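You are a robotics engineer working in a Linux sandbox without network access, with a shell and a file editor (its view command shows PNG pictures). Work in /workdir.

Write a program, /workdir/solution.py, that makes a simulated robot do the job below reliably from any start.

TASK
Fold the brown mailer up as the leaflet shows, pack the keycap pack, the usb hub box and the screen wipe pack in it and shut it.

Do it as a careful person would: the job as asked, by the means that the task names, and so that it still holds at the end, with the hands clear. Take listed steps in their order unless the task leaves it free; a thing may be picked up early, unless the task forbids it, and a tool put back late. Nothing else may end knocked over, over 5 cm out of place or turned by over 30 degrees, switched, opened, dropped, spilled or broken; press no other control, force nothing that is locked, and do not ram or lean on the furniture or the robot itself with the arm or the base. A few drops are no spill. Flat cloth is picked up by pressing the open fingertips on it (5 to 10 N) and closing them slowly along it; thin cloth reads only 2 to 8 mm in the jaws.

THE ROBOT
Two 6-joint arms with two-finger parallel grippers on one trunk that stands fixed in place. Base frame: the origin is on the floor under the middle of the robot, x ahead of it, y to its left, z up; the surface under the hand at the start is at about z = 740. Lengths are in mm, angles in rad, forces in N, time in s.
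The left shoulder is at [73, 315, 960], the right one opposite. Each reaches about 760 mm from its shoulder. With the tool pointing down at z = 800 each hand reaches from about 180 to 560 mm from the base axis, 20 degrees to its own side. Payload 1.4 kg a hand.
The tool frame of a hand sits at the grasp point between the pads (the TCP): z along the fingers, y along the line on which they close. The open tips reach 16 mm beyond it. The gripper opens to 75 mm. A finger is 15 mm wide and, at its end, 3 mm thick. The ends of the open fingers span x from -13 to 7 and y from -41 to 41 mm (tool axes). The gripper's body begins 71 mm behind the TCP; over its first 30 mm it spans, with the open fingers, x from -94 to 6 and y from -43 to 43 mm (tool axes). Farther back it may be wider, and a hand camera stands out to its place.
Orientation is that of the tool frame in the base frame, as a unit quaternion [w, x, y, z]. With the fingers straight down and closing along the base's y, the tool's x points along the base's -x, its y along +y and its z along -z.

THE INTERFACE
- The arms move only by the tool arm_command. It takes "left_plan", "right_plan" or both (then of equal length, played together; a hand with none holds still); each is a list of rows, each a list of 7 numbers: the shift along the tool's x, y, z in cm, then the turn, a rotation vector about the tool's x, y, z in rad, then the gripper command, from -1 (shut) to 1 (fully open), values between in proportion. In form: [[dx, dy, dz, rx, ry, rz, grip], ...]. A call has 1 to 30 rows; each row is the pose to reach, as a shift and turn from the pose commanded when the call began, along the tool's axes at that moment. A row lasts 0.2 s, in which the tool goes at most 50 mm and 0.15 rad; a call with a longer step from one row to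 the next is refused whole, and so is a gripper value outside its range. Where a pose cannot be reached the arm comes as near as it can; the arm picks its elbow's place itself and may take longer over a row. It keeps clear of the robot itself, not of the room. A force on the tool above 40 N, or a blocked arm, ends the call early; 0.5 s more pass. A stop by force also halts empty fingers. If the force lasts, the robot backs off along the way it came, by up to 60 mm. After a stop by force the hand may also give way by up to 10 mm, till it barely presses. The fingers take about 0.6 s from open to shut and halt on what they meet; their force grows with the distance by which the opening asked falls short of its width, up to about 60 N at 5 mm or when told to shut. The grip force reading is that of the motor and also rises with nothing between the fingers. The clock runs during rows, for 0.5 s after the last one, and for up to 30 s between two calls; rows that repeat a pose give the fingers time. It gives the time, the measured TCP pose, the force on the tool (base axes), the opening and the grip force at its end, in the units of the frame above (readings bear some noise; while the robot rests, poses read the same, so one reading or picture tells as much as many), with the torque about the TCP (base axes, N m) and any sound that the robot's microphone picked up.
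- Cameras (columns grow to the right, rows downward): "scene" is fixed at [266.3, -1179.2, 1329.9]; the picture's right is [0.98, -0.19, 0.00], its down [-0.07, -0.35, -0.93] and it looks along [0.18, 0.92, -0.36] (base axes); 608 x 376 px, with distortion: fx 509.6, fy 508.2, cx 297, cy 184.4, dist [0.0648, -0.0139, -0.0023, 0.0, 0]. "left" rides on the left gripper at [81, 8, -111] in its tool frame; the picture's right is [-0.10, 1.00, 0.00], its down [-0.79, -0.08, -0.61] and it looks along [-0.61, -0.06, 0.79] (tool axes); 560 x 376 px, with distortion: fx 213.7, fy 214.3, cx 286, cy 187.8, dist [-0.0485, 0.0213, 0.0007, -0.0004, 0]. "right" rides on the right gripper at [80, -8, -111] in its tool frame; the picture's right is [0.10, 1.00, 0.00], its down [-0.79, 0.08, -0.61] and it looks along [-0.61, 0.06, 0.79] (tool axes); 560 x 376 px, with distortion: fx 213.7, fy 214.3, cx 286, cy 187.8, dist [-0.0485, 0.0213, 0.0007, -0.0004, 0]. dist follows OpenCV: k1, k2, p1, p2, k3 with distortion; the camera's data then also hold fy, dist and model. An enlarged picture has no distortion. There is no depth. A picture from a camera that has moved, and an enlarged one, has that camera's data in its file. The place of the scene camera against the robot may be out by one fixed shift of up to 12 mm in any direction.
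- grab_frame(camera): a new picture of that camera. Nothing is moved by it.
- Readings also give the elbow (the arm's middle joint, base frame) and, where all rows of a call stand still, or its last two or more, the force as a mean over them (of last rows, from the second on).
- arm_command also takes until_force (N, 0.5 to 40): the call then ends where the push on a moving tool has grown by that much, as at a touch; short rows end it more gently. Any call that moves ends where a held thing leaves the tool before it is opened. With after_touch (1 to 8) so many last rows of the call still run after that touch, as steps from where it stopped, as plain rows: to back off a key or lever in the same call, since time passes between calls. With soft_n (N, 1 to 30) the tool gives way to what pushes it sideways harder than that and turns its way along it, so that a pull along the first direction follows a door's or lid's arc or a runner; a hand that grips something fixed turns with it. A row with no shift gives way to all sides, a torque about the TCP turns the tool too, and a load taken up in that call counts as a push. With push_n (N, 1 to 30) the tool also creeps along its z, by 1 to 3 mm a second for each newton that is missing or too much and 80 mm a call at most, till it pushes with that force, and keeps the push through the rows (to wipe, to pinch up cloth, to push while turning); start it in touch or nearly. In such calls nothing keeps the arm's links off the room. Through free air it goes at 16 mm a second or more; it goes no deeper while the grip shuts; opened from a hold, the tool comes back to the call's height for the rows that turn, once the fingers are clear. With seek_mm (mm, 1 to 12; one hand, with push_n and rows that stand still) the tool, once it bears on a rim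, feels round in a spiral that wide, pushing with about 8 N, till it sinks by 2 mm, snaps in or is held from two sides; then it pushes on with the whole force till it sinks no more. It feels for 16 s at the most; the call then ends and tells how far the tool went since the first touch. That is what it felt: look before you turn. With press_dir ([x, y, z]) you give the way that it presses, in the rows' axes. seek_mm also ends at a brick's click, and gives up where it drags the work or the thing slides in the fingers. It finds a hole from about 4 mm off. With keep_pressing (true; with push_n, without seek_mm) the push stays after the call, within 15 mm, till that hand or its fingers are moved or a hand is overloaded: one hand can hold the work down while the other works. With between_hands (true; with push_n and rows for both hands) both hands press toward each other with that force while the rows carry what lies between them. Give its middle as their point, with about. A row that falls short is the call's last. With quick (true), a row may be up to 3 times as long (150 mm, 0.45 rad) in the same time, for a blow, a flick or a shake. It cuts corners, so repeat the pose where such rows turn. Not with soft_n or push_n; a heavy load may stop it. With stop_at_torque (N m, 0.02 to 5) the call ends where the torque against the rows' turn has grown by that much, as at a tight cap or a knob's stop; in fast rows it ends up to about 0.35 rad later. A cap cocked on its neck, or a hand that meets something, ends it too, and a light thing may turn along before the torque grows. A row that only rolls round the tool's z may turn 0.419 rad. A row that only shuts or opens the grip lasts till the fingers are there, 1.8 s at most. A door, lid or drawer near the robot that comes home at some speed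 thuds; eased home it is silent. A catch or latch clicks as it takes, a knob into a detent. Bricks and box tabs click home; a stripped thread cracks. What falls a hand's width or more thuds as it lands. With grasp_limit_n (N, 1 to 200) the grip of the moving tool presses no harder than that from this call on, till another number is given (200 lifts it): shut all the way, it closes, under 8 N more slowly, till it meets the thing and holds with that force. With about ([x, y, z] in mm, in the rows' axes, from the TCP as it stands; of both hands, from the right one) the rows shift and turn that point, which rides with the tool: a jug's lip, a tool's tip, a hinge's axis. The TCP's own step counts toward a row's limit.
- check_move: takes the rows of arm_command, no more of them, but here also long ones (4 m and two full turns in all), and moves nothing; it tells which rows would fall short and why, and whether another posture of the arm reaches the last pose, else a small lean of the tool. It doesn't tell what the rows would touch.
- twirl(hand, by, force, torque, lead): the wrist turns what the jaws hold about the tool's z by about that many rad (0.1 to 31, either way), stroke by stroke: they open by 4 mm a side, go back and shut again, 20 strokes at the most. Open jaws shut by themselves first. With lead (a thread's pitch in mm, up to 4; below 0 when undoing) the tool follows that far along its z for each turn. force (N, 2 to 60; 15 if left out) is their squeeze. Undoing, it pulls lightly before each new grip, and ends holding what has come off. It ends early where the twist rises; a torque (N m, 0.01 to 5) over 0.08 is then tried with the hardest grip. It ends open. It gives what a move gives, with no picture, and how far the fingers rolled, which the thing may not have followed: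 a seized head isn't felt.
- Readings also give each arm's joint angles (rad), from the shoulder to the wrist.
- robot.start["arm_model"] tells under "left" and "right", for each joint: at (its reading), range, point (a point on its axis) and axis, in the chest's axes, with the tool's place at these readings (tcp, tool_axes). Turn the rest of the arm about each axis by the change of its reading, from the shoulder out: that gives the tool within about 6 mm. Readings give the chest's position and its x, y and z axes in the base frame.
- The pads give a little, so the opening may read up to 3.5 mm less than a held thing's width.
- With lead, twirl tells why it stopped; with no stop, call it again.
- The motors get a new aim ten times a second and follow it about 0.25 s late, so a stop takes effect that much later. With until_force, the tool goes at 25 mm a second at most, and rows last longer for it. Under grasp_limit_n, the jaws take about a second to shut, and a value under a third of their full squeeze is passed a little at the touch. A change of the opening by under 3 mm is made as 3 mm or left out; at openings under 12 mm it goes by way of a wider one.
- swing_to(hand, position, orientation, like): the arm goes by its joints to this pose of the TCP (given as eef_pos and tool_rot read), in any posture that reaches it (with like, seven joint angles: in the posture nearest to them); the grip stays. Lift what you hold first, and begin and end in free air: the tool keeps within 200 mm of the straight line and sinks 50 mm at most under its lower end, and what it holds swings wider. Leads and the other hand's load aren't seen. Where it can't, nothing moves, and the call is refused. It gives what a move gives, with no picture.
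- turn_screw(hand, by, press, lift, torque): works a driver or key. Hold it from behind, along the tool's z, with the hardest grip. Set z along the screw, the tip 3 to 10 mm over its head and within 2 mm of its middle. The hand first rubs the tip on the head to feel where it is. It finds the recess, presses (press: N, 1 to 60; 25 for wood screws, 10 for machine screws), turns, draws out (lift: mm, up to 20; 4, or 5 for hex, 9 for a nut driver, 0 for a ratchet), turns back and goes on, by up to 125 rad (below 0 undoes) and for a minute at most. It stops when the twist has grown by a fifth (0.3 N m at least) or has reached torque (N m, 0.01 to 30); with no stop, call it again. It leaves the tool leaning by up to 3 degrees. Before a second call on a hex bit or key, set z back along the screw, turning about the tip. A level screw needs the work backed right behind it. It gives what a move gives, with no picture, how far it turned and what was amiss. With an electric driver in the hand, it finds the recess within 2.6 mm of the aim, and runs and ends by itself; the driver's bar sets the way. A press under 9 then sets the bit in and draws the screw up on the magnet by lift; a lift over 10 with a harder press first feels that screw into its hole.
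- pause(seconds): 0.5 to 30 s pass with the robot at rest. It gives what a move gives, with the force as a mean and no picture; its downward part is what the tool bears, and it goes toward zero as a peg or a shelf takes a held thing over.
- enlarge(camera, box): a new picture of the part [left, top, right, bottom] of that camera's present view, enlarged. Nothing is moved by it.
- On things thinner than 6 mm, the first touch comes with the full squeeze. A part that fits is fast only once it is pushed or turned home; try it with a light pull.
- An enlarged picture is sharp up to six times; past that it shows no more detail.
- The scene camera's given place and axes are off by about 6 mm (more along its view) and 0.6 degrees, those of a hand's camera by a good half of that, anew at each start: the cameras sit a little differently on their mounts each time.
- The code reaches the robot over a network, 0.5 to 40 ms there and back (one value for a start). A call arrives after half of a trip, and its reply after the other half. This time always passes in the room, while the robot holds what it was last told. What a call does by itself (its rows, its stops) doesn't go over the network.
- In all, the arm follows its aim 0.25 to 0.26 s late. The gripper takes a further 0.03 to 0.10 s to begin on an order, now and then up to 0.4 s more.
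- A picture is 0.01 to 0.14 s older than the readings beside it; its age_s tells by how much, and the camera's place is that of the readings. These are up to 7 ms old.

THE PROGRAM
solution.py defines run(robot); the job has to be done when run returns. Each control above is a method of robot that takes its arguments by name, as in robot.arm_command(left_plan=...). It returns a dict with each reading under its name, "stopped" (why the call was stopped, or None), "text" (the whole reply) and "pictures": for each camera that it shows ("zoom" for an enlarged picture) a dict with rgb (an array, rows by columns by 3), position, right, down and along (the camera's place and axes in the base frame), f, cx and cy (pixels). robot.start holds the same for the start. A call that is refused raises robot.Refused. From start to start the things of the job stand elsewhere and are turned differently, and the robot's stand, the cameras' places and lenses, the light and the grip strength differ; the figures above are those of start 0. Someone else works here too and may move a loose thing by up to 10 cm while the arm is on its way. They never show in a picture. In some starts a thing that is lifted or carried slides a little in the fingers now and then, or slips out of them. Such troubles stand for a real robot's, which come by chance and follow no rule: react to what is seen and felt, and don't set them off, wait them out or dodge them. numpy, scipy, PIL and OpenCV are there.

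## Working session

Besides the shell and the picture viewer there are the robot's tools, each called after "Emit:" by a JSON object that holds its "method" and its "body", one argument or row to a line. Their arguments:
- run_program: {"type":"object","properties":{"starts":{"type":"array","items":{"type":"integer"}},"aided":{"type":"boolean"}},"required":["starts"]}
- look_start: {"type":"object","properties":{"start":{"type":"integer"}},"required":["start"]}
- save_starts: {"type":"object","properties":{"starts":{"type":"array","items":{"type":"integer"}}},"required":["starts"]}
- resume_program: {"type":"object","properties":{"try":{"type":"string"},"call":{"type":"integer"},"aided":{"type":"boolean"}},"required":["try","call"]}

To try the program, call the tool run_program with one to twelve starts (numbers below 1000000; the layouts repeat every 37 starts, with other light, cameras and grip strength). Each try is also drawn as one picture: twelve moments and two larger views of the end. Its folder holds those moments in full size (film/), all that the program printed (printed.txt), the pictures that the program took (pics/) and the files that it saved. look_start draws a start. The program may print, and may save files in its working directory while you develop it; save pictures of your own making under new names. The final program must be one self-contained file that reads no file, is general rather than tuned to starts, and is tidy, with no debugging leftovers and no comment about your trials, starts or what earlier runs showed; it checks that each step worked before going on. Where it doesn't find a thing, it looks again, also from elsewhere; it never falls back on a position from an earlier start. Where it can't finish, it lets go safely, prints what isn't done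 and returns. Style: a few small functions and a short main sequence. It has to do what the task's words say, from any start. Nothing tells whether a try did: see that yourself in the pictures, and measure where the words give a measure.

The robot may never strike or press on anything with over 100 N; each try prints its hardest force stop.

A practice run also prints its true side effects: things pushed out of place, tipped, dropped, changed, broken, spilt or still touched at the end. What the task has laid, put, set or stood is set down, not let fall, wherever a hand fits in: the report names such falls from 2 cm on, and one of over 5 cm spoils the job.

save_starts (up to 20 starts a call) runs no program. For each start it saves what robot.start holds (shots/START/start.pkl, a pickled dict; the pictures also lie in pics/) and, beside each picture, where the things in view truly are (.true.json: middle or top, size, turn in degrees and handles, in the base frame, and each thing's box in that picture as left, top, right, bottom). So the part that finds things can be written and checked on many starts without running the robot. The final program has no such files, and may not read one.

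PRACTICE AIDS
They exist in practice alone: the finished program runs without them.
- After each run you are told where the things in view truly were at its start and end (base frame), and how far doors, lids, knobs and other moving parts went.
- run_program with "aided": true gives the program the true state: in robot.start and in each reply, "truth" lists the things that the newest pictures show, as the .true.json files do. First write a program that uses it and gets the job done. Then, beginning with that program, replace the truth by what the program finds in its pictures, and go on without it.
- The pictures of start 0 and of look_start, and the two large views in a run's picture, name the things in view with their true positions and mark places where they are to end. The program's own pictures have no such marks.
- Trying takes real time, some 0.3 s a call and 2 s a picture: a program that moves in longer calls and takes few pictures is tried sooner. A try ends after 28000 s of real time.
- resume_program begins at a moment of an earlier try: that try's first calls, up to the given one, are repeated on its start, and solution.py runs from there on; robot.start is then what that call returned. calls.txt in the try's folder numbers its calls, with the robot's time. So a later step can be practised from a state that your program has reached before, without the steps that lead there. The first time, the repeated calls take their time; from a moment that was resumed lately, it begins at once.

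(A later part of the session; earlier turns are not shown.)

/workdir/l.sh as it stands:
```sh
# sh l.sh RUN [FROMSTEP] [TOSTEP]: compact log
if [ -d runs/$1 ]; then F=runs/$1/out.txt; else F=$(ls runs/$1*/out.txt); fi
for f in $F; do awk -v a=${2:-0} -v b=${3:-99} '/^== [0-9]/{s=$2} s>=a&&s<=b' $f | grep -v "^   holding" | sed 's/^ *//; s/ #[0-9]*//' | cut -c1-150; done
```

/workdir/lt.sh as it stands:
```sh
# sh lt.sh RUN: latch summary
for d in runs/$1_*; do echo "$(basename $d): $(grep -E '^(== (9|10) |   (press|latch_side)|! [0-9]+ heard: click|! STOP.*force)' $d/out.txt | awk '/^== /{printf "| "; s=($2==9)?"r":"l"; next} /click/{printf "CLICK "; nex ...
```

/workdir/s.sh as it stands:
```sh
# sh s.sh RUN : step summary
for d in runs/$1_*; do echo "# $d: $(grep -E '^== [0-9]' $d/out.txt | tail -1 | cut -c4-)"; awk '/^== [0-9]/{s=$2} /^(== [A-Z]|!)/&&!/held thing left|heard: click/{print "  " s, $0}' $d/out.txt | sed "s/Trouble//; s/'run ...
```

Emit:
{"method": "run_program", "body": {
  "starts": [5,8,9,10,11,12,16,7],
  "aided": true
}}

```text
start 5: the program ran to its end; ended at 940 s after 510 calls; force stops 0; side effects: none; picture: runs/099_start5/film.png
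truly, at the start (base frame, mm): brown mailer middle [318.0, 34.0, 741.0], turned -76.0 degrees; keycap pack middle [299.0, 450.0, 749.0], turned 86.0 degrees; brown mailer inside top [322.0, 35.0, 743.0], turned -76.0 degrees; usb hub box middle [481.0, 305.0, 749.0], turned -106.0 degrees; screen wipe pack middle [330.0, -261.0, 748.0], turned -169.0 degrees; brown mailer left inner wall middle [270.0, 222.0, 741.0], turned to 0.0 degrees (shut 90.0, open 0.0); brown mailer left wall top middle [278.0, 189.0, 741.0], turned to 0.0 degrees (shut 90.0, open 0.0); brown mailer left outer wall middle [287.0, 155.0, 741.0], turned to -0.0 degrees (shut 90.0, open 0.0); brown mailer left back ear middle [373.0, 167.0, 741.0], turned to 0.0 degrees (shut 90.0, open 0.0); brown mailer left front ear middle [205.0, 124.0, 741.0], turned to -0.0 degrees (shut 90.0, open 0.0); brown mailer right front ear middle [262.0, -99.0, 741.0], turned to -0.0 degrees (shut 90.0, open 0.0); brown mailer left lid wing middle [461.0, 179.0, 741.0], turned to 0.0 degrees (shut 90.0, open 0.0); brown mailer right outer wall middle [349.0, -87.0, 741.0], turned to -0.0 degrees (shut 90.0, open 0.0); brown mailer front wall middle [233.0, 12.0, 741.0], turned to 0.0 degrees (shut 90.0, open 0.0); brown mailer right wall top middle [357.0, -121.0, 741.0], turned to 0.0 degrees (shut 90.0, open 0.0); brown mailer right inner wall middle [366.0, -154.0, 741.0], turned to 0.0 degrees (shut 90.0, open 0.0)
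truly, at the end (base frame, mm): brown mailer middle [392.0, 8.0, 741.0], turned -89.0 degrees; keycap pack middle [299.0, 450.0, 749.0], turned 86.0 degrees; brown mailer inside top [396.0, 8.0, 743.0], turned -89.0 degrees; usb hub box middle [481.0, 305.0, 749.0], turned -106.0 degrees; screen wipe pack middle [253.0, -280.0, 748.0], turned -122.0 degrees; brown mailer left lid wing middle [439.0, 90.0, 864.0], turned to 91.1 degrees (shut 90.0, open 0.0); brown mailer left wall top middle [391.0, 98.0, 805.0], turned to 90.2 degrees (shut 90.0, open 0.0); brown mailer tuck flap middle [454.0, 8.0, 929.0], turned to 64.8 degrees (shut 90.0, open 0.0); brown mailer left front ear middle [359.0, 98.0, 772.0], turned to 89.5 degrees (shut 90.0, open 0.0); brown mailer left outer wall middle [391.0, 101.0, 773.0], turned to 89.6 degrees (shut 90.0, open 0.0); brown mailer left inner wall middle [391.0, 94.0, 773.0], turned to 89.1 degrees (shut 90.0, open 0.0); brown mailer lid middle [462.0, 9.0, 858.0], turned to -15.1 degrees (shut 90.0, open 0.0); brown mailer front wall middle [335.0, 7.0, 773.0], turned to 89.1 degrees (shut 90.0, open 0.0); brown mailer back wall middle [448.0, 8.0, 773.0], turned to 90.4 degrees (shut 90.0, open 0.0); brown mailer right lid wing middle [440.0, -73.0, 864.0], turned to 91.7 degrees (shut 90.0, open 0.0); brown mailer right wall top middle [393.0, -82.0, 805.0], turned to 90.2 degrees (shut 90.0, open 0.0)
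truly, parts that move: brown mailer left inner wall turns from 90 (shut) to 0 (open) degrees: 0 at the start, 0 to 106.8 on the way, 89.1 at the end; brown mailer left wall top turns from 90 (shut) to 0 (open) degrees: 0 at the start, 0 to 91 on the way, 90.2 at the end; brown mailer left outer wall turns from 90 (shut) to 0 (open) degrees: -0 at the start, -0 to 90.4 on the way, 89.6 at the end; brown mailer left back ear turns from 90 (shut) to 0 (open) degrees: 0 at the start, -18.4 to 147.1 on the way, 89.5 at the end; brown mailer left front ear turns from 90 (shut) to 0 (open) degrees: -0 at the start, -10.5 to 143 on the way, 89.5 at the end; brown mailer right front ear turns from 90 (shut) to 0 (open) degrees: -0 at the start, -10.5 to 144 on the way, 89.5 at the end; brown mailer left lid wing turns from 90 (shut) to 0 (open) degrees: 0 at the start, -0.5 to 166.6 on the way, 91.1 at the end; brown mailer right outer wall turns from 90 (shut) to 0 (open) degrees: -0 at the start, -0.1 to 90.4 on the way, 89.6 at the end

start 8: the program ran to its end; ended at 1063 s after 583 calls; force stops 0; side effects: none; picture: runs/099_start8/film.png
truly, at the start (base frame, mm): brown mailer middle [329.0, 48.0, 741.0], turned -79.0 degrees; keycap pack middle [270.0, 400.0, 749.0], turned -84.0 degrees; brown mailer inside top [333.0, 49.0, 743.0], turned -79.0 degrees; usb hub box middle [512.0, 308.0, 749.0], turned 122.0 degrees; screen wipe pack middle [261.0, -370.0, 748.0], turned -110.0 degrees; brown mailer right front ear middle [265.0, -81.0, 741.0], turned to -0.0 degrees (shut 90.0, open 0.0); brown mailer front wall middle [243.0, 32.0, 741.0], turned to 0.0 degrees (shut 90.0, open 0.0); brown mailer right outer wall middle [352.0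, -75.0, 741.0], turned to -0.0 degrees (shut 90.0, open 0.0); brown mailer right wall top middle [358.0, -109.0, 741.0], turned to 0.0 degrees (shut 90.0, open 0.0); brown mailer right inner wall middle [365.0, -143.0, 741.0], turned to 0.0 degrees (shut 90.0, open 0.0); brown mailer left outer wall middle [306.0, 171.0, 741.0], turned to -0.0 degrees (shut 90.0, open 0.0); brown mailer left wall top middle [300.0, 205.0, 741.0], turned to 0.0 degrees (shut 90.0, open 0.0); brown mailer left inner wall middle [293.0, 239.0, 741.0], turned to 0.0 degrees (shut 90.0, open 0.0); brown mailer right back ear middle [435.0, -49.0, 741.0], turned to 0.0 degrees (shut 90.0, open 0.0); brown mailer left front ear middle [223.0, 145.0, 741.0], turned to -0.0 degrees (shut 90.0, open 0.0); brown mailer back wall middle [416.0, 64.0, 741.0], turned to -0.0 degrees (shut 90.0, open 0.0)
truly, at the end (base frame, mm): brown mailer middle [398.0, 0.0, 741.0], turned -88.0 degrees; brown mailer right wall top middle [401.0, -90.0, 805.0], turned to 86.4 degrees (shut 90.0, open 0.0); brown mailer left wall top middle [395.0, 90.0, 804.0], turned to 90.6 degrees (shut 90.0, open 0.0); brown mailer right outer wall middle [402.0, -93.0, 773.0], turned to 89.6 degrees (shut 90.0, open 0.0); brown mailer left outer wall middle [394.0, 94.0, 773.0], turned to 89.6 degrees (shut 90.0, open 0.0); brown mailer right inner wall middle [401.0, -86.0, 774.0], turned to 92.9 degrees (shut 90.0, open 0.0); brown mailer left inner wall middle [395.0, 86.0, 773.0], turned to 88.8 degrees (shut 90.0, open 0.0); brown mailer lid middle [399.0, 0.0, 802.0], turned to 91.5 degrees (shut 90.0, open 0.0); brown mailer front wall middle [341.0, -2.0, 773.0], turned to 89.4 degrees (shut 90.0, open 0.0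); leaflet middle [686.0, -328.0, 873.0], turned -91.0 degrees
truly, parts that move: brown mailer right front ear turns from 90 (shut) to 0 (open) degrees: -0 at the start, -12.8 to 142.3 on the way, 89.5 at the end; brown mailer front wall turns from 90 (shut) to 0 (open) degrees: 0 at the start, 0 to 141.1 on the way, 89.4 at the end; brown mailer right outer wall turns from 90 (shut) to 0 (open) degrees: -0 at the start, -0.1 to 90.4 on the way, 89.6 at the end; brown mailer right wall top turns from 90 (shut) to 0 (open) degrees: 0 at the start, -0.3 to 86.6 on the way, 86.4 at the end; brown mailer right inner wall turns from 90 (shut) to 0 (open) degrees: 0 at the start, 0 to 107.5 on the way, 92.9 at the end; brown mailer left outer wall turns from 90 (shut) to 0 (open) degrees: -0 at the start, -0 to 90.4 on the way, 89.6 at the end; brown mailer left wall top turns from 90 (shut) to 0 (open) degrees: 0 at the start, 0 to 91.4 on the way, 90.6 at the end; brown mailer left inner wall turns from 90 (shut) to 0 (open) degrees: 0 at the start, 0 to 106.9 on the way, 88.8 at the end

start 9: the program ran to its end; ended at 937 s after 514 calls; force stops 0; side effects: none; picture: runs/099_start9/film.png
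truly, at the start (base frame, mm): brown mailer middle [347.0, -132.0, 741.0], turned -69.0 degrees; keycap pack middle [342.0, 213.0, 749.0], turned -80.0 degrees; brown mailer inside top [351.0, -130.0, 743.0], turned -69.0 degrees; usb hub box middle [554.0, 131.0, 749.0], turned 38.0 degrees; screen wipe pack middle [299.0, -442.0, 748.0], turned 63.0 degrees; brown mailer left inner wall middle [278.0, 50.0, 741.0], turned to 0.0 degrees (shut 90.0, open 0.0); brown mailer left wall top middle [290.0, 18.0, 741.0], turned to 0.0 degrees (shut 90.0, open 0.0); brown mailer left outer wall middle [303.0, -15.0, 741.0], turned to -0.0 degrees (shut 90.0, open 0.0); brown mailer left front ear middle [225.0, -55.0, 741.0], turned to -0.0 degrees (shut 90.0, open 0.0); brown mailer left back ear middle [387.0, 7.0, 741.0], turned to 0.0 degrees (shut 90.0, open 0.0); brown mailer right front ear middle [307.0, -270.0, 741.0], turned to -0.0 degrees (shut 90.0, open 0.0); brown mailer right outer wall middle [392.0, -249.0, 741.0], turned to -0.0 degrees (shut 90.0, open 0.0); brown mailer front wall middle [265.0, -163.0, 741.0], turned to 0.0 degrees (shut 90.0, open 0.0); brown mailer right wall top middle [404.0, -281.0, 741.0], turned to 0.0 degrees (shut 90.0, open 0.0); brown mailer right inner wall middle [416.0, -313.0, 741.0], turned to 0.0 degrees (shut 90.0, open 0.0); brown mailer left lid wing middle [473.0, 29.0, 741.0], turned to 0.0 degrees (shut 90.0, open 0.0)
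truly, at the end (base frame, mm): brown mailer middle [401.0, -10.0, 741.0], turned -89.0 degrees; keycap pack middle [325.0, 307.0, 749.0], turned -55.0 degrees; brown mailer inside top [405.0, -9.0, 743.0], turned -89.0 degrees; usb hub box middle [546.0, 291.0, 749.0], turned -10.0 degrees; screen wipe pack middle [333.0, -524.0, 748.0], turned 65.0 degrees; brown mailer left lid wing middle [445.0, 72.0, 863.0], turned to 92.4 degrees (shut 90.0, open 0.0); brown mailer left wall top middle [400.0, 81.0, 805.0], turned to 90.1 degrees (shut 90.0, open 0.0); brown mailer tuck flap middle [459.0, -9.0, 930.0], turned to 61.9 degrees (shut 90.0, open 0.0); brown mailer left outer wall middle [399.0, 84.0, 773.0], turned to 89.6 degrees (shut 90.0, open 0.0); brown mailer left inner wall middle [400.0, 77.0, 774.0], turned to 89.3 degrees (shut 90.0, open 0.0); brown mailer lid middle [469.0, -9.0, 858.0], turned to -12.9 degrees (shut 90.0, open 0.0); brown mailer front wall middle [344.0, -10.0, 773.0], turned to 89.1 degrees (shut 90.0, open 0.0); brown mailer back wall middle [457.0, -9.0, 773.0], turned to 90.4 degrees (shut 90.0, open 0.0); brown mailer right lid wing middle [448.0, -91.0, 864.0], turned to 90.3 degrees (shut 90.0, open 0.0); brown mailer right wall top middle [402.0, -100.0, 804.0], turned to 90.5 degrees (shut 90.0, open 0.0); brown mailer right inner wall middle [402.0, -96.0, 773.0], turned to 88.8 degrees (shut 90.0, open 0.0)
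truly, parts that move: brown mailer left inner wall turns from 90 (shut) to 0 (open) degrees: 0 at the start, 0 to 107.1 on the way, 89.3 at the end; brown mailer left wall top turns from 90 (shut) to 0 (open) degrees: 0 at the start, 0 to 91 on the way, 90.1 at the end; brown mailer left outer wall turns from 90 (shut) to 0 (open) degrees: -0 at the start, -0 to 90.4 on the way, 89.6 at the end; brown mailer left front ear turns from 90 (shut) to 0 (open) degrees: -0 at the start, -12.9 to 144.2 on the way, 89.5 at the end; brown mailer left back ear turns from 90 (shut) to 0 (open) degrees: 0 at the start, -17 to 142.8 on the way, 89.5 at the end; brown mailer right front ear turns from 90 (shut) to 0 (open) degrees: -0 at the start, -12.9 to 143.3 on the way, 89.5 at the end; brown mailer right outer wall turns from 90 (shut) to 0 (open) degrees: -0 at the start, -0.1 to 90.4 on the way, 89.6 at the end; brown mailer front wall turns from 90 (shut) to 0 (open) degrees: 0 at the start, 0 to 141.1 on the way, 89.1 at the end

start 10: the program ran to its end; ended at 1134 s after 634 calls; force stops 0; side effects: none; picture: runs/099_start10/film.png
truly, at the start (base frame, mm): brown mailer middle [384.0, -7.0, 741.0], turned -64.0 degrees; keycap pack middle [316.0, 349.0, 749.0], turned -91.0 degrees; brown mailer inside top [387.0, -5.0, 743.0], turned -64.0 degrees; usb hub box middle [592.0, 289.0, 749.0], turned -4.0 degrees; screen wipe pack middle [345.0, -249.0, 748.0], turned -147.0 degrees; brown mailer front wall middle [304.0, -45.0, 741.0], turned to 0.0 degrees (shut 90.0, open 0.0); brown mailer right front ear middle [355.0, -148.0, 741.0], turned to -0.0 degrees (shut 90.0, open 0.0); brown mailer left inner wall middle [300.0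, 168.0, 741.0], turned to 0.0 degrees (shut 90.0, open 0.0); brown mailer left wall top middle [314.0, 138.0, 741.0], turned to 0.0 degrees (shut 90.0, open 0.0); brown mailer left outer wall middle [329.0, 106.0, 741.0], turned to -0.0 degrees (shut 90.0, open 0.0); brown mailer right outer wall middle [438.0, -119.0, 741.0], turned to -0.0 degrees (shut 90.0, open 0.0); brown mailer left front ear middle [256.0, 60.0, 741.0], turned to -0.0 degrees (shut 90.0, open 0.0); brown mailer left back ear middle [412.0, 135.0, 741.0], turned to 0.0 degrees (shut 90.0, open 0.0); brown mailer right wall top middle [453.0, -151.0, 741.0], turned to 0.0 degrees (shut 90.0, open 0.0); brown mailer right inner wall middle [468.0, -182.0, 741.0], turned to 0.0 degrees (shut 90.0, open 0.0); brown mailer back wall middle [463.0, 32.0, 741.0], turned to -0.0 degrees (shut 90.0, open 0.0)
truly, at the end (base frame, mm): brown mailer middle [397.0, -18.0, 741.0], turned -87.0 degrees; brown mailer inside top [401.0, -17.0, 743.0], turned -87.0 degrees; usb hub box middle [397.0, -23.0, 752.0], turned 6.0 degrees; screen wipe pack middle [405.0, -68.0, 751.0], turned -174.0 degrees; brown mailer right wall top middle [402.0, -108.0, 804.0], turned to 90.7 degrees (shut 90.0, open 0.0); brown mailer left wall top middle [392.0, 72.0, 804.0], turned to 91.3 degrees (shut 90.0, open 0.0); brown mailer right outer wall middle [402.0, -111.0, 773.0], turned to 89.6 degrees (shut 90.0, open 0.0); brown mailer left outer wall middle [392.0, 76.0, 773.0], turned to 89.6 degrees (shut 90.0, open 0.0); brown mailer right front ear middle [370.0, -109.0, 772.0], turned to 89.5 degrees (shut 90.0, open 0.0); brown mailer left front ear middle [361.0, 71.0, 772.0], turned to 89.5 degrees (shut 90.0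, open 0.0); brown mailer right lid wing middle [403.0, -99.0, 779.0], turned to 90.8 degrees (shut 90.0, open 0.0); brown mailer right inner wall middle [402.0, -104.0, 773.0], turned to 88.7 degrees (shut 90.0, open 0.0); brown mailer left lid wing middle [394.0, 64.0, 779.0], turned to 91.1 degrees (shut 90.0, open 0.0); brown mailer left inner wall middle [392.0, 69.0, 773.0], turned to 88.0 degrees (shut 90.0, open 0.0); brown mailer right back ear middle [433.0, -106.0, 771.0], turned to 89.5 degrees (shut 90.0, open 0.0); brown mailer left back ear middle [423.0, 74.0, 771.0], turned to 89.5 degrees (shut 90.0, open 0.0)
truly, parts that move: brown mailer front wall turns from 90 (shut) to 0 (open) degrees: 0 at the start, 0 to 140.4 on the way, 89.4 at the end; brown mailer right front ear turns from 90 (shut) to 0 (open) degrees: -0 at the start, -11.3 to 142.9 on the way, 89.5 at the end; brown mailer left inner wall turns from 90 (shut) to 0 (open) degrees: 0 at the start, 0 to 101.8 on the way, 88 at the end; brown mailer left wall top turns from 90 (shut) to 0 (open) degrees: 0 at the start, 0 to 91.5 on the way, 91.3 at the end; brown mailer left outer wall turns from 90 (shut) to 0 (open) degrees: -0 at the start, -0 to 90.4 on the way, 89.6 at the end; brown mailer right outer wall turns from 90 (shut) to 0 (open) degrees: -0 at the start, -0.1 to 90.4 on the way, 89.6 at the end; brown mailer left front ear turns from 90 (shut) to 0 (open) degrees: -0 at the start, -11.3 to 143.8 on the way, 89.5 at the end; brown mailer left back ear turns from 90 (shut) to 0 (open) degrees: 0 at the start, -20.3 to 145.5 on the way, 89.5 at the end

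start 11: the program ran to its end; ended at 1144 s after 646 calls; force stops 0; side effects: none; picture: runs/099_start11/film.png
truly, at the start (base frame, mm): brown mailer middle [367.0, 120.0, 741.0], turned -116.0 degrees; keycap pack middle [573.0, 384.0, 749.0], turned 118.0 degrees; brown mailer inside top [370.0, 119.0, 743.0], turned -116.0 degrees; usb hub box middle [390.0, 382.0, 749.0], turned 26.0 degrees; screen wipe pack middle [540.0, -187.0, 748.0], turned 28.0 degrees; brown mailer right wall top middle [296.0, -23.0, 741.0], turned to 0.0 degrees (shut 90.0, open 0.0); brown mailer right inner wall middle [281.0, -54.0, 741.0], turned to 0.0 degrees (shut 90.0, open 0.0); brown mailer right outer wall middle [312.0, 8.0, 741.0], turned to -0.0 degrees (shut 90.0, open 0.0); brown mailer left front ear middle [340.0, 262.0, 741.0], turned to -0.0 degrees (shut 90.0, open 0.0); brown mailer right front ear middle [238.0, 55.0, 741.0], turned to -0.0 degrees (shut 90.0, open 0.0); brown mailer front wall middle [288.0, 159.0, 741.0], turned to 0.0 degrees (shut 90.0, open 0.0); brown mailer right back ear middle [394.0, -21.0, 741.0], turned to 0.0 degrees (shut 90.0, open 0.0); brown mailer left outer wall middle [422.0, 233.0, 741.0], turned to -0.0 degrees (shut 90.0, open 0.0); brown mailer left wall top middle [437.0, 264.0, 741.0], turned to 0.0 degrees (shut 90.0, open 0.0); brown mailer left inner wall middle [452.0, 295.0, 741.0], turned to 0.0 degrees (shut 90.0, open 0.0); brown mailer back wall middle [446.0, 82.0, 741.0], turned to -0.0 degrees (shut 90.0, open 0.0)
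truly, at the end (base frame, mm): brown mailer middle [411.0, 0.0, 741.0], turned -93.0 degrees; keycap pack middle [416.0, 47.0, 752.0], turned 177.0 degrees; brown mailer right wall top middle [407.0, -90.0, 805.0], turned to 89.4 degrees (shut 90.0, open 0.0); brown mailer left wall top middle [415.0, 90.0, 805.0], turned to 90.4 degrees (shut 90.0, open 0.0); brown mailer right outer wall middle [407.0, -93.0, 773.0], turned to 89.6 degrees (shut 90.0, open 0.0); brown mailer left outer wall middle [415.0, 94.0, 773.0], turned to 89.6 degrees (shut 90.0, open 0.0); brown mailer left front ear middle [384.0, 92.0, 772.0], turned to 89.5 degrees (shut 90.0, open 0.0); brown mailer right lid wing middle [408.0, -82.0, 779.0], turned to 89.8 degrees (shut 90.0, open 0.0); brown mailer right inner wall middle [407.0, -86.0, 774.0], turned to 89.9 degrees (shut 90.0, open 0.0); brown mailer left inner wall middle [415.0, 87.0, 773.0], turned to 89.0 degrees (shut 90.0, open 0.0); brown mailer left lid wing middle [416.0, 81.0, 779.0], turned to 92.3 degrees (shut 90.0, open 0.0); brown mailer left back ear middle [446.0, 89.0, 771.0], turned to 89.5 degrees (shut 90.0, open 0.0); brown mailer lid middle [412.0, 0.0, 802.0], turned to 91.5 degrees (shut 90.0, open 0.0); brown mailer tuck flap middle [357.0, 3.0, 772.0], turned to 88.1 degrees (shut 90.0, open 0.0); brown mailer front wall middle [354.0, 3.0, 773.0], turned to 89.5 degrees (shut 90.0, open 0.0); brown mailer back wall middle [467.0, -2.0, 773.0], turned to 90.9 degrees (shut 90.0, open 0.0)
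truly, parts that move: brown mailer right wall top turns from 90 (shut) to 0 (open) degrees: 0 at the start, -0.4 to 90.4 on the way, 89.4 at the end; brown mailer right inner wall turns from 90 (shut) to 0 (open) degrees: 0 at the start, 0 to 108.5 on the way, 89.9 at the end; brown mailer right outer wall turns from 90 (shut) to 0 (open) degrees: -0 at the start, -0.1 to 90.4 on the way, 89.6 at the end; brown mailer left front ear turns from 90 (shut) to 0 (open) degrees: -0 at the start, -14.1 to 142.6 on the way, 89.5 at the end; brown mailer right front ear turns from 90 (shut) to 0 (open) degrees: -0 at the start, -14.1 to 144.9 on the way, 89.5 at the end; brown mailer front wall turns from 90 (shut) to 0 (open) degrees: 0 at the start, 0 to 141.7 on the way, 89.5 at the end; brown mailer right back ear turns from 90 (shut) to 0 (open) degrees: 0 at the start, -13.9 to 145.5 on the way, 89.5 at the end; brown mailer left outer wall turns from 90 (shut) to 0 (open) degrees: -0 at the start, -0 to 90.4 on the way, 89.6 at the end

start 12: the program ran to its end; ended at 1197 s after 664 calls; force stops 0; side effects: none; picture: runs/099_start12/film.png
truly, at the start (base frame, mm): brown mailer middle [264.0, 27.0, 741.0], turned -89.0 degrees; keycap pack middle [340.0, 427.0, 749.0], turned -26.0 degrees; brown mailer inside top [268.0, 27.0, 743.0], turned -89.0 degrees; usb hub box middle [489.0, 207.0, 749.0], turned -4.0 degrees; screen wipe pack middle [330.0, -285.0, 748.0], turned 158.0 degrees; brown mailer right outer wall middle [266.0, -98.0, 741.0], turned to -0.0 degrees (shut 90.0, open 0.0); brown mailer right wall top middle [267.0, -133.0, 741.0], turned to 0.0 degrees (shut 90.0, open 0.0); brown mailer left inner wall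 middle [260.0, 221.0, 741.0], turned to 0.0 degrees (shut 90.0, open 0.0); brown mailer left wall top middle [261.0, 187.0, 741.0], turned to 0.0 degrees (shut 90.0, open 0.0); brown mailer right back ear middle [353.0, -86.0, 741.0], turned to 0.0 degrees (shut 90.0, open 0.0); brown mailer right front ear middle [179.0, -89.0, 741.0], turned to -0.0 degrees (shut 90.0, open 0.0); brown mailer right inner wall middle [267.0, -167.0, 741.0], turned to 0.0 degrees (shut 90.0, open 0.0); brown mailer left back ear middle [348.0, 144.0, 741.0], turned to 0.0 degrees (shut 90.0, open 0.0); brown mailer left outer wall middle [262.0, 152.0, 741.0], turned to -0.0 degrees (shut 90.0, open 0.0); brown mailer back wall middle [352.0, 29.0, 741.0], turned to -0.0 degrees (shut 90.0, open 0.0); brown mailer front wall middle [176.0, 26.0, 741.0], turned to -0.0 degrees (shut 90.0, open 0.0)
truly, at the end (base frame, mm): brown mailer middle [384.0, 9.0, 741.0], turned -88.0 degrees; brown mailer left wall top middle [381.0, 99.0, 805.0], turned to 85.8 degrees (shut 90.0, open 0.0); brown mailer right wall top middle [387.0, -81.0, 805.0], turned to 85.8 degrees (shut 90.0, open 0.0); brown mailer left outer wall middle [381.0, 102.0, 773.0], turned to 89.6 degrees (shut 90.0, open 0.0); brown mailer right outer wall middle [387.0, -85.0, 773.0], turned to 89.6 degrees (shut 90.0, open 0.0); brown mailer left inner wall middle [381.0, 95.0, 774.0], turned to 93.6 degrees (shut 90.0, open 0.0); brown mailer left lid wing middle [383.0, 90.0, 779.0], turned to 93.0 degrees (shut 90.0, open 0.0); brown mailer right inner wall middle [387.0, -77.0, 774.0], turned to 93.5 degrees (shut 90.0, open 0.0); brown mailer right lid wing middle [388.0, -72.0, 779.0], turned to 93.4 degrees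 (shut 90.0, open 0.0); brown mailer lid middle [385.0, 9.0, 802.0], turned to 91.5 degrees (shut 90.0, open 0.0); brown mailer tuck flap middle [330.0, 7.0, 772.0], turned to 88.1 degrees (shut 90.0, open 0.0); brown mailer front wall middle [327.0, 7.0, 773.0], turned to 89.5 degrees (shut 90.0, open 0.0); brown mailer back wall middle [440.0, 11.0, 773.0], turned to 90.9 degrees (shut 90.0, open 0.0); leaflet middle [745.0, -308.0, 873.0], turned -102.0 degrees
truly, parts that move: brown mailer right outer wall turns from 90 (shut) to 0 (open) degrees: -0 at the start, -0 to 90.4 on the way, 89.6 at the end; brown mailer right wall top turns from 90 (shut) to 0 (open) degrees: 0 at the start, -0.3 to 87 on the way, 85.8 at the end; brown mailer left inner wall turns from 90 (shut) to 0 (open) degrees: 0 at the start, 0 to 106 on the way, 93.6 at the end; brown mailer left wall top turns from 90 (shut) to 0 (open) degrees: 0 at the start, 0 to 85.9 on the way, 85.8 at the end; brown mailer right back ear turns from 90 (shut) to 0 (open) degrees: 0 at the start, -13.9 to 145 on the way, 89.6 at the end; brown mailer right front ear turns from 90 (shut) to 0 (open) degrees: -0 at the start, -12.6 to 144 on the way, 89.5 at the end; brown mailer right inner wall turns from 90 (shut) to 0 (open) degrees: 0 at the start, 0 to 109.7 on the way, 93.5 at the end; brown mailer left back ear turns from 90 (shut) to 0 (open) degrees: 0 at the start, -13.9 to 142.9 on the way, 89.5 at the end

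start 16: the program ran to its end; ended at 1144 s after 654 calls; force stops 0; side effects: none; picture: runs/099_start16/film.png
truly, at the start (base frame, mm): brown mailer middle [339.0, 23.0, 741.0], turned -122.0 degrees; keycap pack middle [425.0, 435.0, 749.0], turned 73.0 degrees; brown mailer inside top [343.0, 20.0, 743.0], turned -122.0 degrees; usb hub box middle [249.0, 349.0, 749.0], turned -95.0 degrees; screen wipe pack middle [273.0, -367.0, 748.0], turned 82.0 degrees; brown mailer right back ear middle [352.0, -121.0, 741.0], turned to 0.0 degrees (shut 90.0, open 0.0); brown mailer right outer wall middle [273.0, -83.0, 741.0], turned to -0.0 degrees (shut 90.0, open 0.0); brown mailer right wall top middle [254.0, -113.0, 741.0], turned to 0.0 degrees (shut 90.0, open 0.0); brown mailer left front ear middle [327.0, 166.0, 741.0], turned to -0.0 degrees (shut 90.0, open 0.0); brown mailer back wall middle [414.0, -24.0, 741.0], turned to -0.0 degrees (shut 90.0, open 0.0); brown mailer right inner wall middle [236.0, -142.0, 741.0], turned to 0.0 degrees (shut 90.0, open 0.0); brown mailer left inner wall middle [442.0, 187.0, 741.0], turned to 0.0 degrees (shut 90.0, open 0.0); brown mailer left wall top middle [424.0, 158.0, 741.0], turned to 0.0 degrees (shut 90.0, open 0.0); brown mailer right lid wing middle [432.0, -159.0, 741.0], turned to 0.0 degrees (shut 90.0, open 0.0); brown mailer right front ear middle [205.0, -29.0, 741.0], turned to -0.0 degrees (shut 90.0, open 0.0); brown mailer left outer wall middle [405.0, 129.0, 741.0], turned to -0.0 degrees (shut 90.0, open 0.0)
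truly, at the end (base frame, mm): brown mailer middle [385.0, 0.0, 741.0], turned -91.0 degrees; keycap pack middle [390.0, 49.0, 752.0], turned -1.0 degrees; brown mailer inside top [389.0, 0.0, 743.0], turned -91.0 degrees; usb hub box middle [389.0, -3.0, 752.0], turned -178.0 degrees; brown mailer right wall top middle [384.0, -90.0, 805.0], turned to 89.9 degrees (shut 90.0, open 0.0); brown mailer left wall top middle [385.0, 90.0, 805.0], turned to 90.2 degrees (shut 90.0, open 0.0); brown mailer right outer wall middle [384.0, -93.0, 773.0], turned to 89.6 degrees (shut 90.0, open 0.0); brown mailer left outer wall middle [385.0, 94.0, 773.0], turned to 89.6 degrees (shut 90.0, open 0.0); brown mailer right front ear middle [352.0, -90.0, 772.0], turned to 89.5 degrees (shut 90.0, open 0.0); brown mailer left front ear middle [354.0, 91.0, 772.0], turned to 89.5 degrees (shut 90.0, open 0.0); brown mailer right inner wall middle [384.0, -86.0, 774.0], turned to 89.4 degrees (shut 90.0, open 0.0); brown mailer left inner wall middle [385.0, 87.0, 773.0], turned to 89.1 degrees (shut 90.0, open 0.0); brown mailer right lid wing middle [385.0, -81.0, 779.0], turned to 92.1 degrees (shut 90.0, open 0.0); brown mailer left lid wing middle [387.0, 81.0, 779.0], turned to 92.1 degrees (shut 90.0, open 0.0); brown mailer right back ear middle [415.0, -90.0, 771.0], turned to 89.5 degrees (shut 90.0, open 0.0); brown mailer left back ear middle [416.0, 90.0, 771.0], turned to 89.5 degrees (shut 90.0, open 0.0)
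truly, parts that move: brown mailer right back ear turns from 90 (shut) to 0 (open) degrees: 0 at the start, -14.5 to 144.2 on the way, 89.5 at the end; brown mailer right outer wall turns from 90 (shut) to 0 (open) degrees: -0 at the start, -0.1 to 90.4 on the way, 89.6 at the end; brown mailer right wall top turns from 90 (shut) to 0 (open) degrees: 0 at the start, -0.3 to 91.1 on the way, 89.9 at the end; brown mailer left front ear turns from 90 (shut) to 0 (open) degrees: -0 at the start, -11.7 to 146.9 on the way, 89.5 at the end; brown mailer back wall turns from 90 (shut) to 0 (open) degrees: -0 at the start, -0 to 91.2 on the way, 91.2 at the end; brown mailer right inner wall turns from 90 (shut) to 0 (open) degrees: 0 at the start, 0 to 109 on the way, 89.4 at the end; brown mailer left inner wall turns from 90 (shut) to 0 (open) degrees: 0 at the start, 0 to 107.1 on the way, 89.1 at the end; brown mailer left wall top turns from 90 (shut) to 0 (open) degrees: 0 at the start, 0 to 91 on the way, 90.2 at the end

start 7: the program ran to its end; ended at 1106 s after 609 calls; force stops 0; side effects: none; picture: runs/099_start7/film.png
truly, at the start (base frame, mm): brown mailer middle [435.0, 86.0, 741.0], turned -71.0 degrees; keycap pack middle [426.0, 543.0, 749.0], turned 11.0 degrees; brown mailer inside top [439.0, 87.0, 743.0], turned -71.0 degrees; usb hub box middle [528.0, 454.0, 749.0], turned 16.0 degrees; screen wipe pack middle [348.0, -188.0, 748.0], turned 2.0 degrees; brown mailer front wall middle [353.0, 57.0, 741.0], turned to 0.0 degrees (shut 90.0, open 0.0); brown mailer right front ear middle [391.0, -51.0, 741.0], turned to -0.0 degrees (shut 90.0, open 0.0); brown mailer left front ear middle [316.0, 166.0, 741.0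], turned to -0.0 degrees (shut 90.0, open 0.0); brown mailer right outer wall middle [476.0, -32.0, 741.0], turned to -0.0 degrees (shut 90.0, open 0.0); brown mailer right wall top middle [488.0, -65.0, 741.0], turned to 0.0 degrees (shut 90.0, open 0.0); brown mailer left outer wall middle [395.0, 204.0, 741.0], turned to -0.0 degrees (shut 90.0, open 0.0); brown mailer right inner wall middle [499.0, -97.0, 741.0], turned to 0.0 degrees (shut 90.0, open 0.0); brown mailer left wall top middle [383.0, 237.0, 741.0], turned to 0.0 degrees (shut 90.0, open 0.0); brown mailer back wall middle [519.0, 115.0, 741.0], turned to -0.0 degrees (shut 90.0, open 0.0); brown mailer left inner wall middle [372.0, 270.0, 741.0], turned to 0.0 degrees (shut 90.0, open 0.0); brown mailer right back ear middle [555.0, 6.0, 741.0], turned to 0.0 degrees (shut 90.0, open 0.0)
truly, at the end (base frame, mm): brown mailer middle [392.0, -8.0, 741.0], turned -87.0 degrees; brown mailer right wall top middle [397.0, -98.0, 804.0], turned to 90.7 degrees (shut 90.0, open 0.0); brown mailer left wall top middle [387.0, 82.0, 805.0], turned to 90.0 degrees (shut 90.0, open 0.0); brown mailer right outer wall middle [397.0, -101.0, 773.0], turned to 89.6 degrees (shut 90.0, open 0.0); brown mailer left outer wall middle [386.0, 85.0, 773.0], turned to 89.6 degrees (shut 90.0, open 0.0); brown mailer right inner wall middle [397.0, -94.0, 773.0], turned to 88.7 degrees (shut 90.0, open 0.0); brown mailer left inner wall middle [387.0, 78.0, 774.0], turned to 89.3 degrees (shut 90.0, open 0.0); brown mailer lid middle [392.0, -8.0, 802.0], turned to 91.5 degrees (shut 90.0, open 0.0); brown mailer front wall middle [335.0, -11.0, 773.0], turned to 89.5 degrees (shut 90.0, open 0.0)
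truly, parts that move: brown mailer front wall turns from 90 (shut) to 0 (open) degrees: 0 at the start, 0 to 141.2 on the way, 89.5 at the end; brown mailer right front ear turns from 90 (shut) to 0 (open) degrees: -0 at the start, -13 to 144.3 on the way, 89.5 at the end; brown mailer left front ear turns from 90 (shut) to 0 (open) degrees: -0 at the start, -13 to 144.5 on the way, 89.5 at the end; brown mailer right outer wall turns from 90 (shut) to 0 (open) degrees: -0 at the start, -0.1 to 90.4 on the way, 89.6 at the end; brown mailer right wall top turns from 90 (shut) to 0 (open) degrees: 0 at the start, -0.3 to 91.8 on the way, 90.7 at the end; brown mailer left outer wall turns from 90 (shut) to 0 (open) degrees: -0 at the start, -0 to 90.4 on the way, 89.6 at the end; brown mailer right inner wall turns from 90 (shut) to 0 (open) degrees: 0 at the start, 0 to 107.5 on the way, 88.7 at the end; brown mailer left wall top turns from 90 (shut) to 0 (open) degrees: 0 at the start, 0 to 91 on the way, 90 at the end
```

```bash
cd /workdir; sh s.sh 099; sh lt.sh 099
```

```text
# runs/099_start10: 15 shut the lid call 600 t=1076
 1   4 RETRY (the lid did not come off the table) [raise_back:1018]
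 1   15 END call 634 t=1134
# runs/099_start11: 15 shut the lid call 612 t=1086
 1   15 END call 646 t=1144
# runs/099_start12: 15 shut the lid call 597 t=1076
 1   4 ! 84 right hand out of reach, : row 2 (row 2: the arm would meet the robots body; short by 40.0 mm and 0.122 rad)
 1   4 RETRY (a move fell short) [raise_back:1014, __enter__:141, holding:705]
 1   4 ! 86 right hand out of reach, : row 1 (row 1: the arm would meet the robots body; short by 88.0 mm and 0.279 rad)
 1   15 RETRY (the lid stands open) [shut:1327]
 1   15 END call 664 t=1196
# runs/099_start16: 15 shut the lid call 620 t=1085
 1   0 RETRY (the usb hub box is not to be seen) [survey:770, search:741]
 1   15 END call 654 t=1144
# runs/099_start5: 12 pack the screen wipe pack call 445 t=863
 4   12 RETRY (the right arm does not reach) [put_in:1281, take:857, draw_near:848, inspect:834, travel:648, travel:272, eased:220]
 1   12 FAIL (the right arm does not reach) [put_in:1281, take:857, draw_near:848, inspect:834, travel:648, travel:272, fine:1490, go:260, eased:220]
# runs/099_start7: 15 shut the lid call 575 t=1047
 1   15 END call 609 t=1106
# runs/099_start8: 15 shut the lid call 549 t=1004
 1   15 END call 583 t=1063
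# runs/099_start9: 12 pack the screen wipe pack call 496 t=920
 1   12 RETRY Refused(row 9 steps farther than a row can; nothing moved) [put_in:1281, take:861, <genexpr>:861, inspect:833, travel:648, travel:272, call:1420, call:68, _ans
 1   12 FAIL Refused(row 1 steps farther than a row can; nothing moved) [let_go:1487, let_go:1343, go:645, fine:1490, go:264, play:291, call:1420, call:68, _answer:54]
099_start10: | CLICK 88/179.3 91/180.4 91/180.0 91/180.2 91/180.4 92/180.4 91/179.4 | CLICK 90/179.3 91/180.5 91/179.4 91/179.6 91/179.6 92/179.4 92/179.4 
099_start11: | 72/173.6 72/180.1 CLICK 88/180.4 89/180.4 90/180.3 90/180.0 90/179.4 | 71/173.3 69/178.5 70/178.5 70/178.3 70/178.2 71/180.1 CLICK 92/180.4 92/180.4 92/180.4 92/180.3 91/179.4 
099_start12: | 72/174.0 70/180.1 70/178.6 70/178.5 70/178.4 76/180.2 CLICK 83/179.3 84/179.3 85/179.8 87/180.4 86/179.4 | 70/174.0 74/180.2 CLICK 80/179.3 81/179.2 85/179.3 86/179.4 86/179.3 
099_start16: | 70/174.7 71/180.1 CLICK 82/179.3 83/179.3 90/180.4 91/180.4 90/179.4 | 71/176.1 73/180.2 CLICK 89/180.4 90/180.4 91/180.4 91/180.4 90/179.3 
099_start5: | 71/174.4 71/180.1 70/178.6 70/178.6 70/178.4 71/180.1 70/178.6 70/178.6 70/178.4 72/180.2 CLICK 91/180.4 91/180.3 92/180.4 91/179.3 90/179.4 | 70/175.1 73/180.2 CLICK 91/180.4 91/180.4 91/180.4 91/180.4 90/179.4 
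099_start7: | 71/174.4 73/180.1 CLICK 81/179.2 91/180.3 92/180.4 92/180.4 91/179.4 | 70/174.3 74/180.2 CLICK 90/180.4 91/180.4 91/180.4 91/180.4 90/179.3 
099_start8: | 72/173.2 73/180.1 CLICK 81/179.2 81/179.2 86/179.4 87/179.4 87/179.3 | 70/176.6 73/180.1 CLICK 91/180.4 91/180.4 91/180.4 91/180.4 91/179.4 
099_start9: | 70/174.6 72/180.1 CLICK 91/180.3 91/180.3 92/180.4 92/180.4 91/179.4 | 70/176.3 73/180.2 CLICK 90/180.4 91/180.4 91/180.4 91/180.4 90/179.4 
```

```bash
cd /workdir; sh l.sh 099_start5 0 3 | grep -v learn | tail -32; sh l.sh 099_start5 4 12 | grep -E "scr|^==" | head -30
```

```text
== 0 find the things call 0 t=0
locate mailer True [317 27 14] 
look 0 [318 26 14] a=0.99 err[-0.3 -7.6 -0.1]
locate screen True [330 -266 11] err[ 0.4 -5.4 -0.2]
locate usb hu True [488 307 72] err[ 7.2  2.2 -1.7]
locate keycap True [298 439 -95] err[ -1.1 -10.6  -0.8]
sites [319 26 14] [390 0 0] edge 200.0
== 1 set the packs aside call 40 t=47
locate screen True [328 -267 11] err[-1.6  1.2  0.5]
locate screen True [327 -267 11] err[-1.9  1.2  0.3]
take L[15 257 217]e[-1 -1 -3]w73 R[-69 -286 7]e[-6 1 -3]w73 M[0 0 0] scr[-62 -289 8]-3/0 usb[225 222 9]60/0 key[85 408 9]72/0
take R[-66 -286 12]e[-3 1 2]w49 scr[-61 -288 8]-3/0
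wait
make_room R[-92 -314 44]e[5 -2 3]w49 scr[-89 -312 40]45/1
make_room R[-95 -313 12]e[3 -1 1]w49 scr[-91 -311 8]46/1
release R[-96 -313 10]e[1 -1 -1]w70 scr[-90 -311 8]46/0
make_room R[-97 -311 131]e[1 1 0]w70
== 2 set the packs aside call 57 t=71
== 3 set the packs aside call 57 t=71
== 4 raise the lid call 57 t=71
== 5 stand the front wall up call 92 t=156
== 6 stand the back wall up call 142 t=272
== 7 fold the ears in call 166 t=327
== 8 fold the ears in call 213 t=418
== 9 roll the side walls in call 259 t=505
== 10 roll the side walls in call 326 t=647
== 11 fold the lid's flaps call 365 t=733
== 12 pack the screen wipe pack call 445 t=863
locate screen True [252 -286 59] err[-0.6  1.6  1.2]
== RETRY Trouble('the right arm does not reach') ['put_in:1281', 'take:857', 'draw_near:848', 'inspect:834', 'travel:648', 'travel:272', 'eased:220']
let_go L[-32 152 200]e[-1 -1 0]w0 R[-57 -297 167]e[-4 0 -1]w0 M[0 -1 0] B=91 scr[-142 -287 8]57/0
== RETRY Trouble('the right arm does not reach') ['put_in:1281', 'take:857', 'draw_near:848', 'inspect:834', 'travel:648', 'travel:272', 'eased:220']
== RETRY Trouble('the right arm does not reach') ['put_in:1281', 'take:857', 'draw_near:848', 'inspect:834', 'travel:648', 'travel:272', 'eased:220']
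== RETRY Trouble('the right arm does not reach') ['put_in:1281', 'take:857', 'draw_near:848', 'inspect:834', 'travel:648', 'travel:272', 'eased:220']
== FAIL Trouble('the right arm does not reach') ['run:1515', 'attempt:1361', 'put_in:1281', 'take:857', 'draw_near:848', 'inspect:834', 'travel:648', 
```

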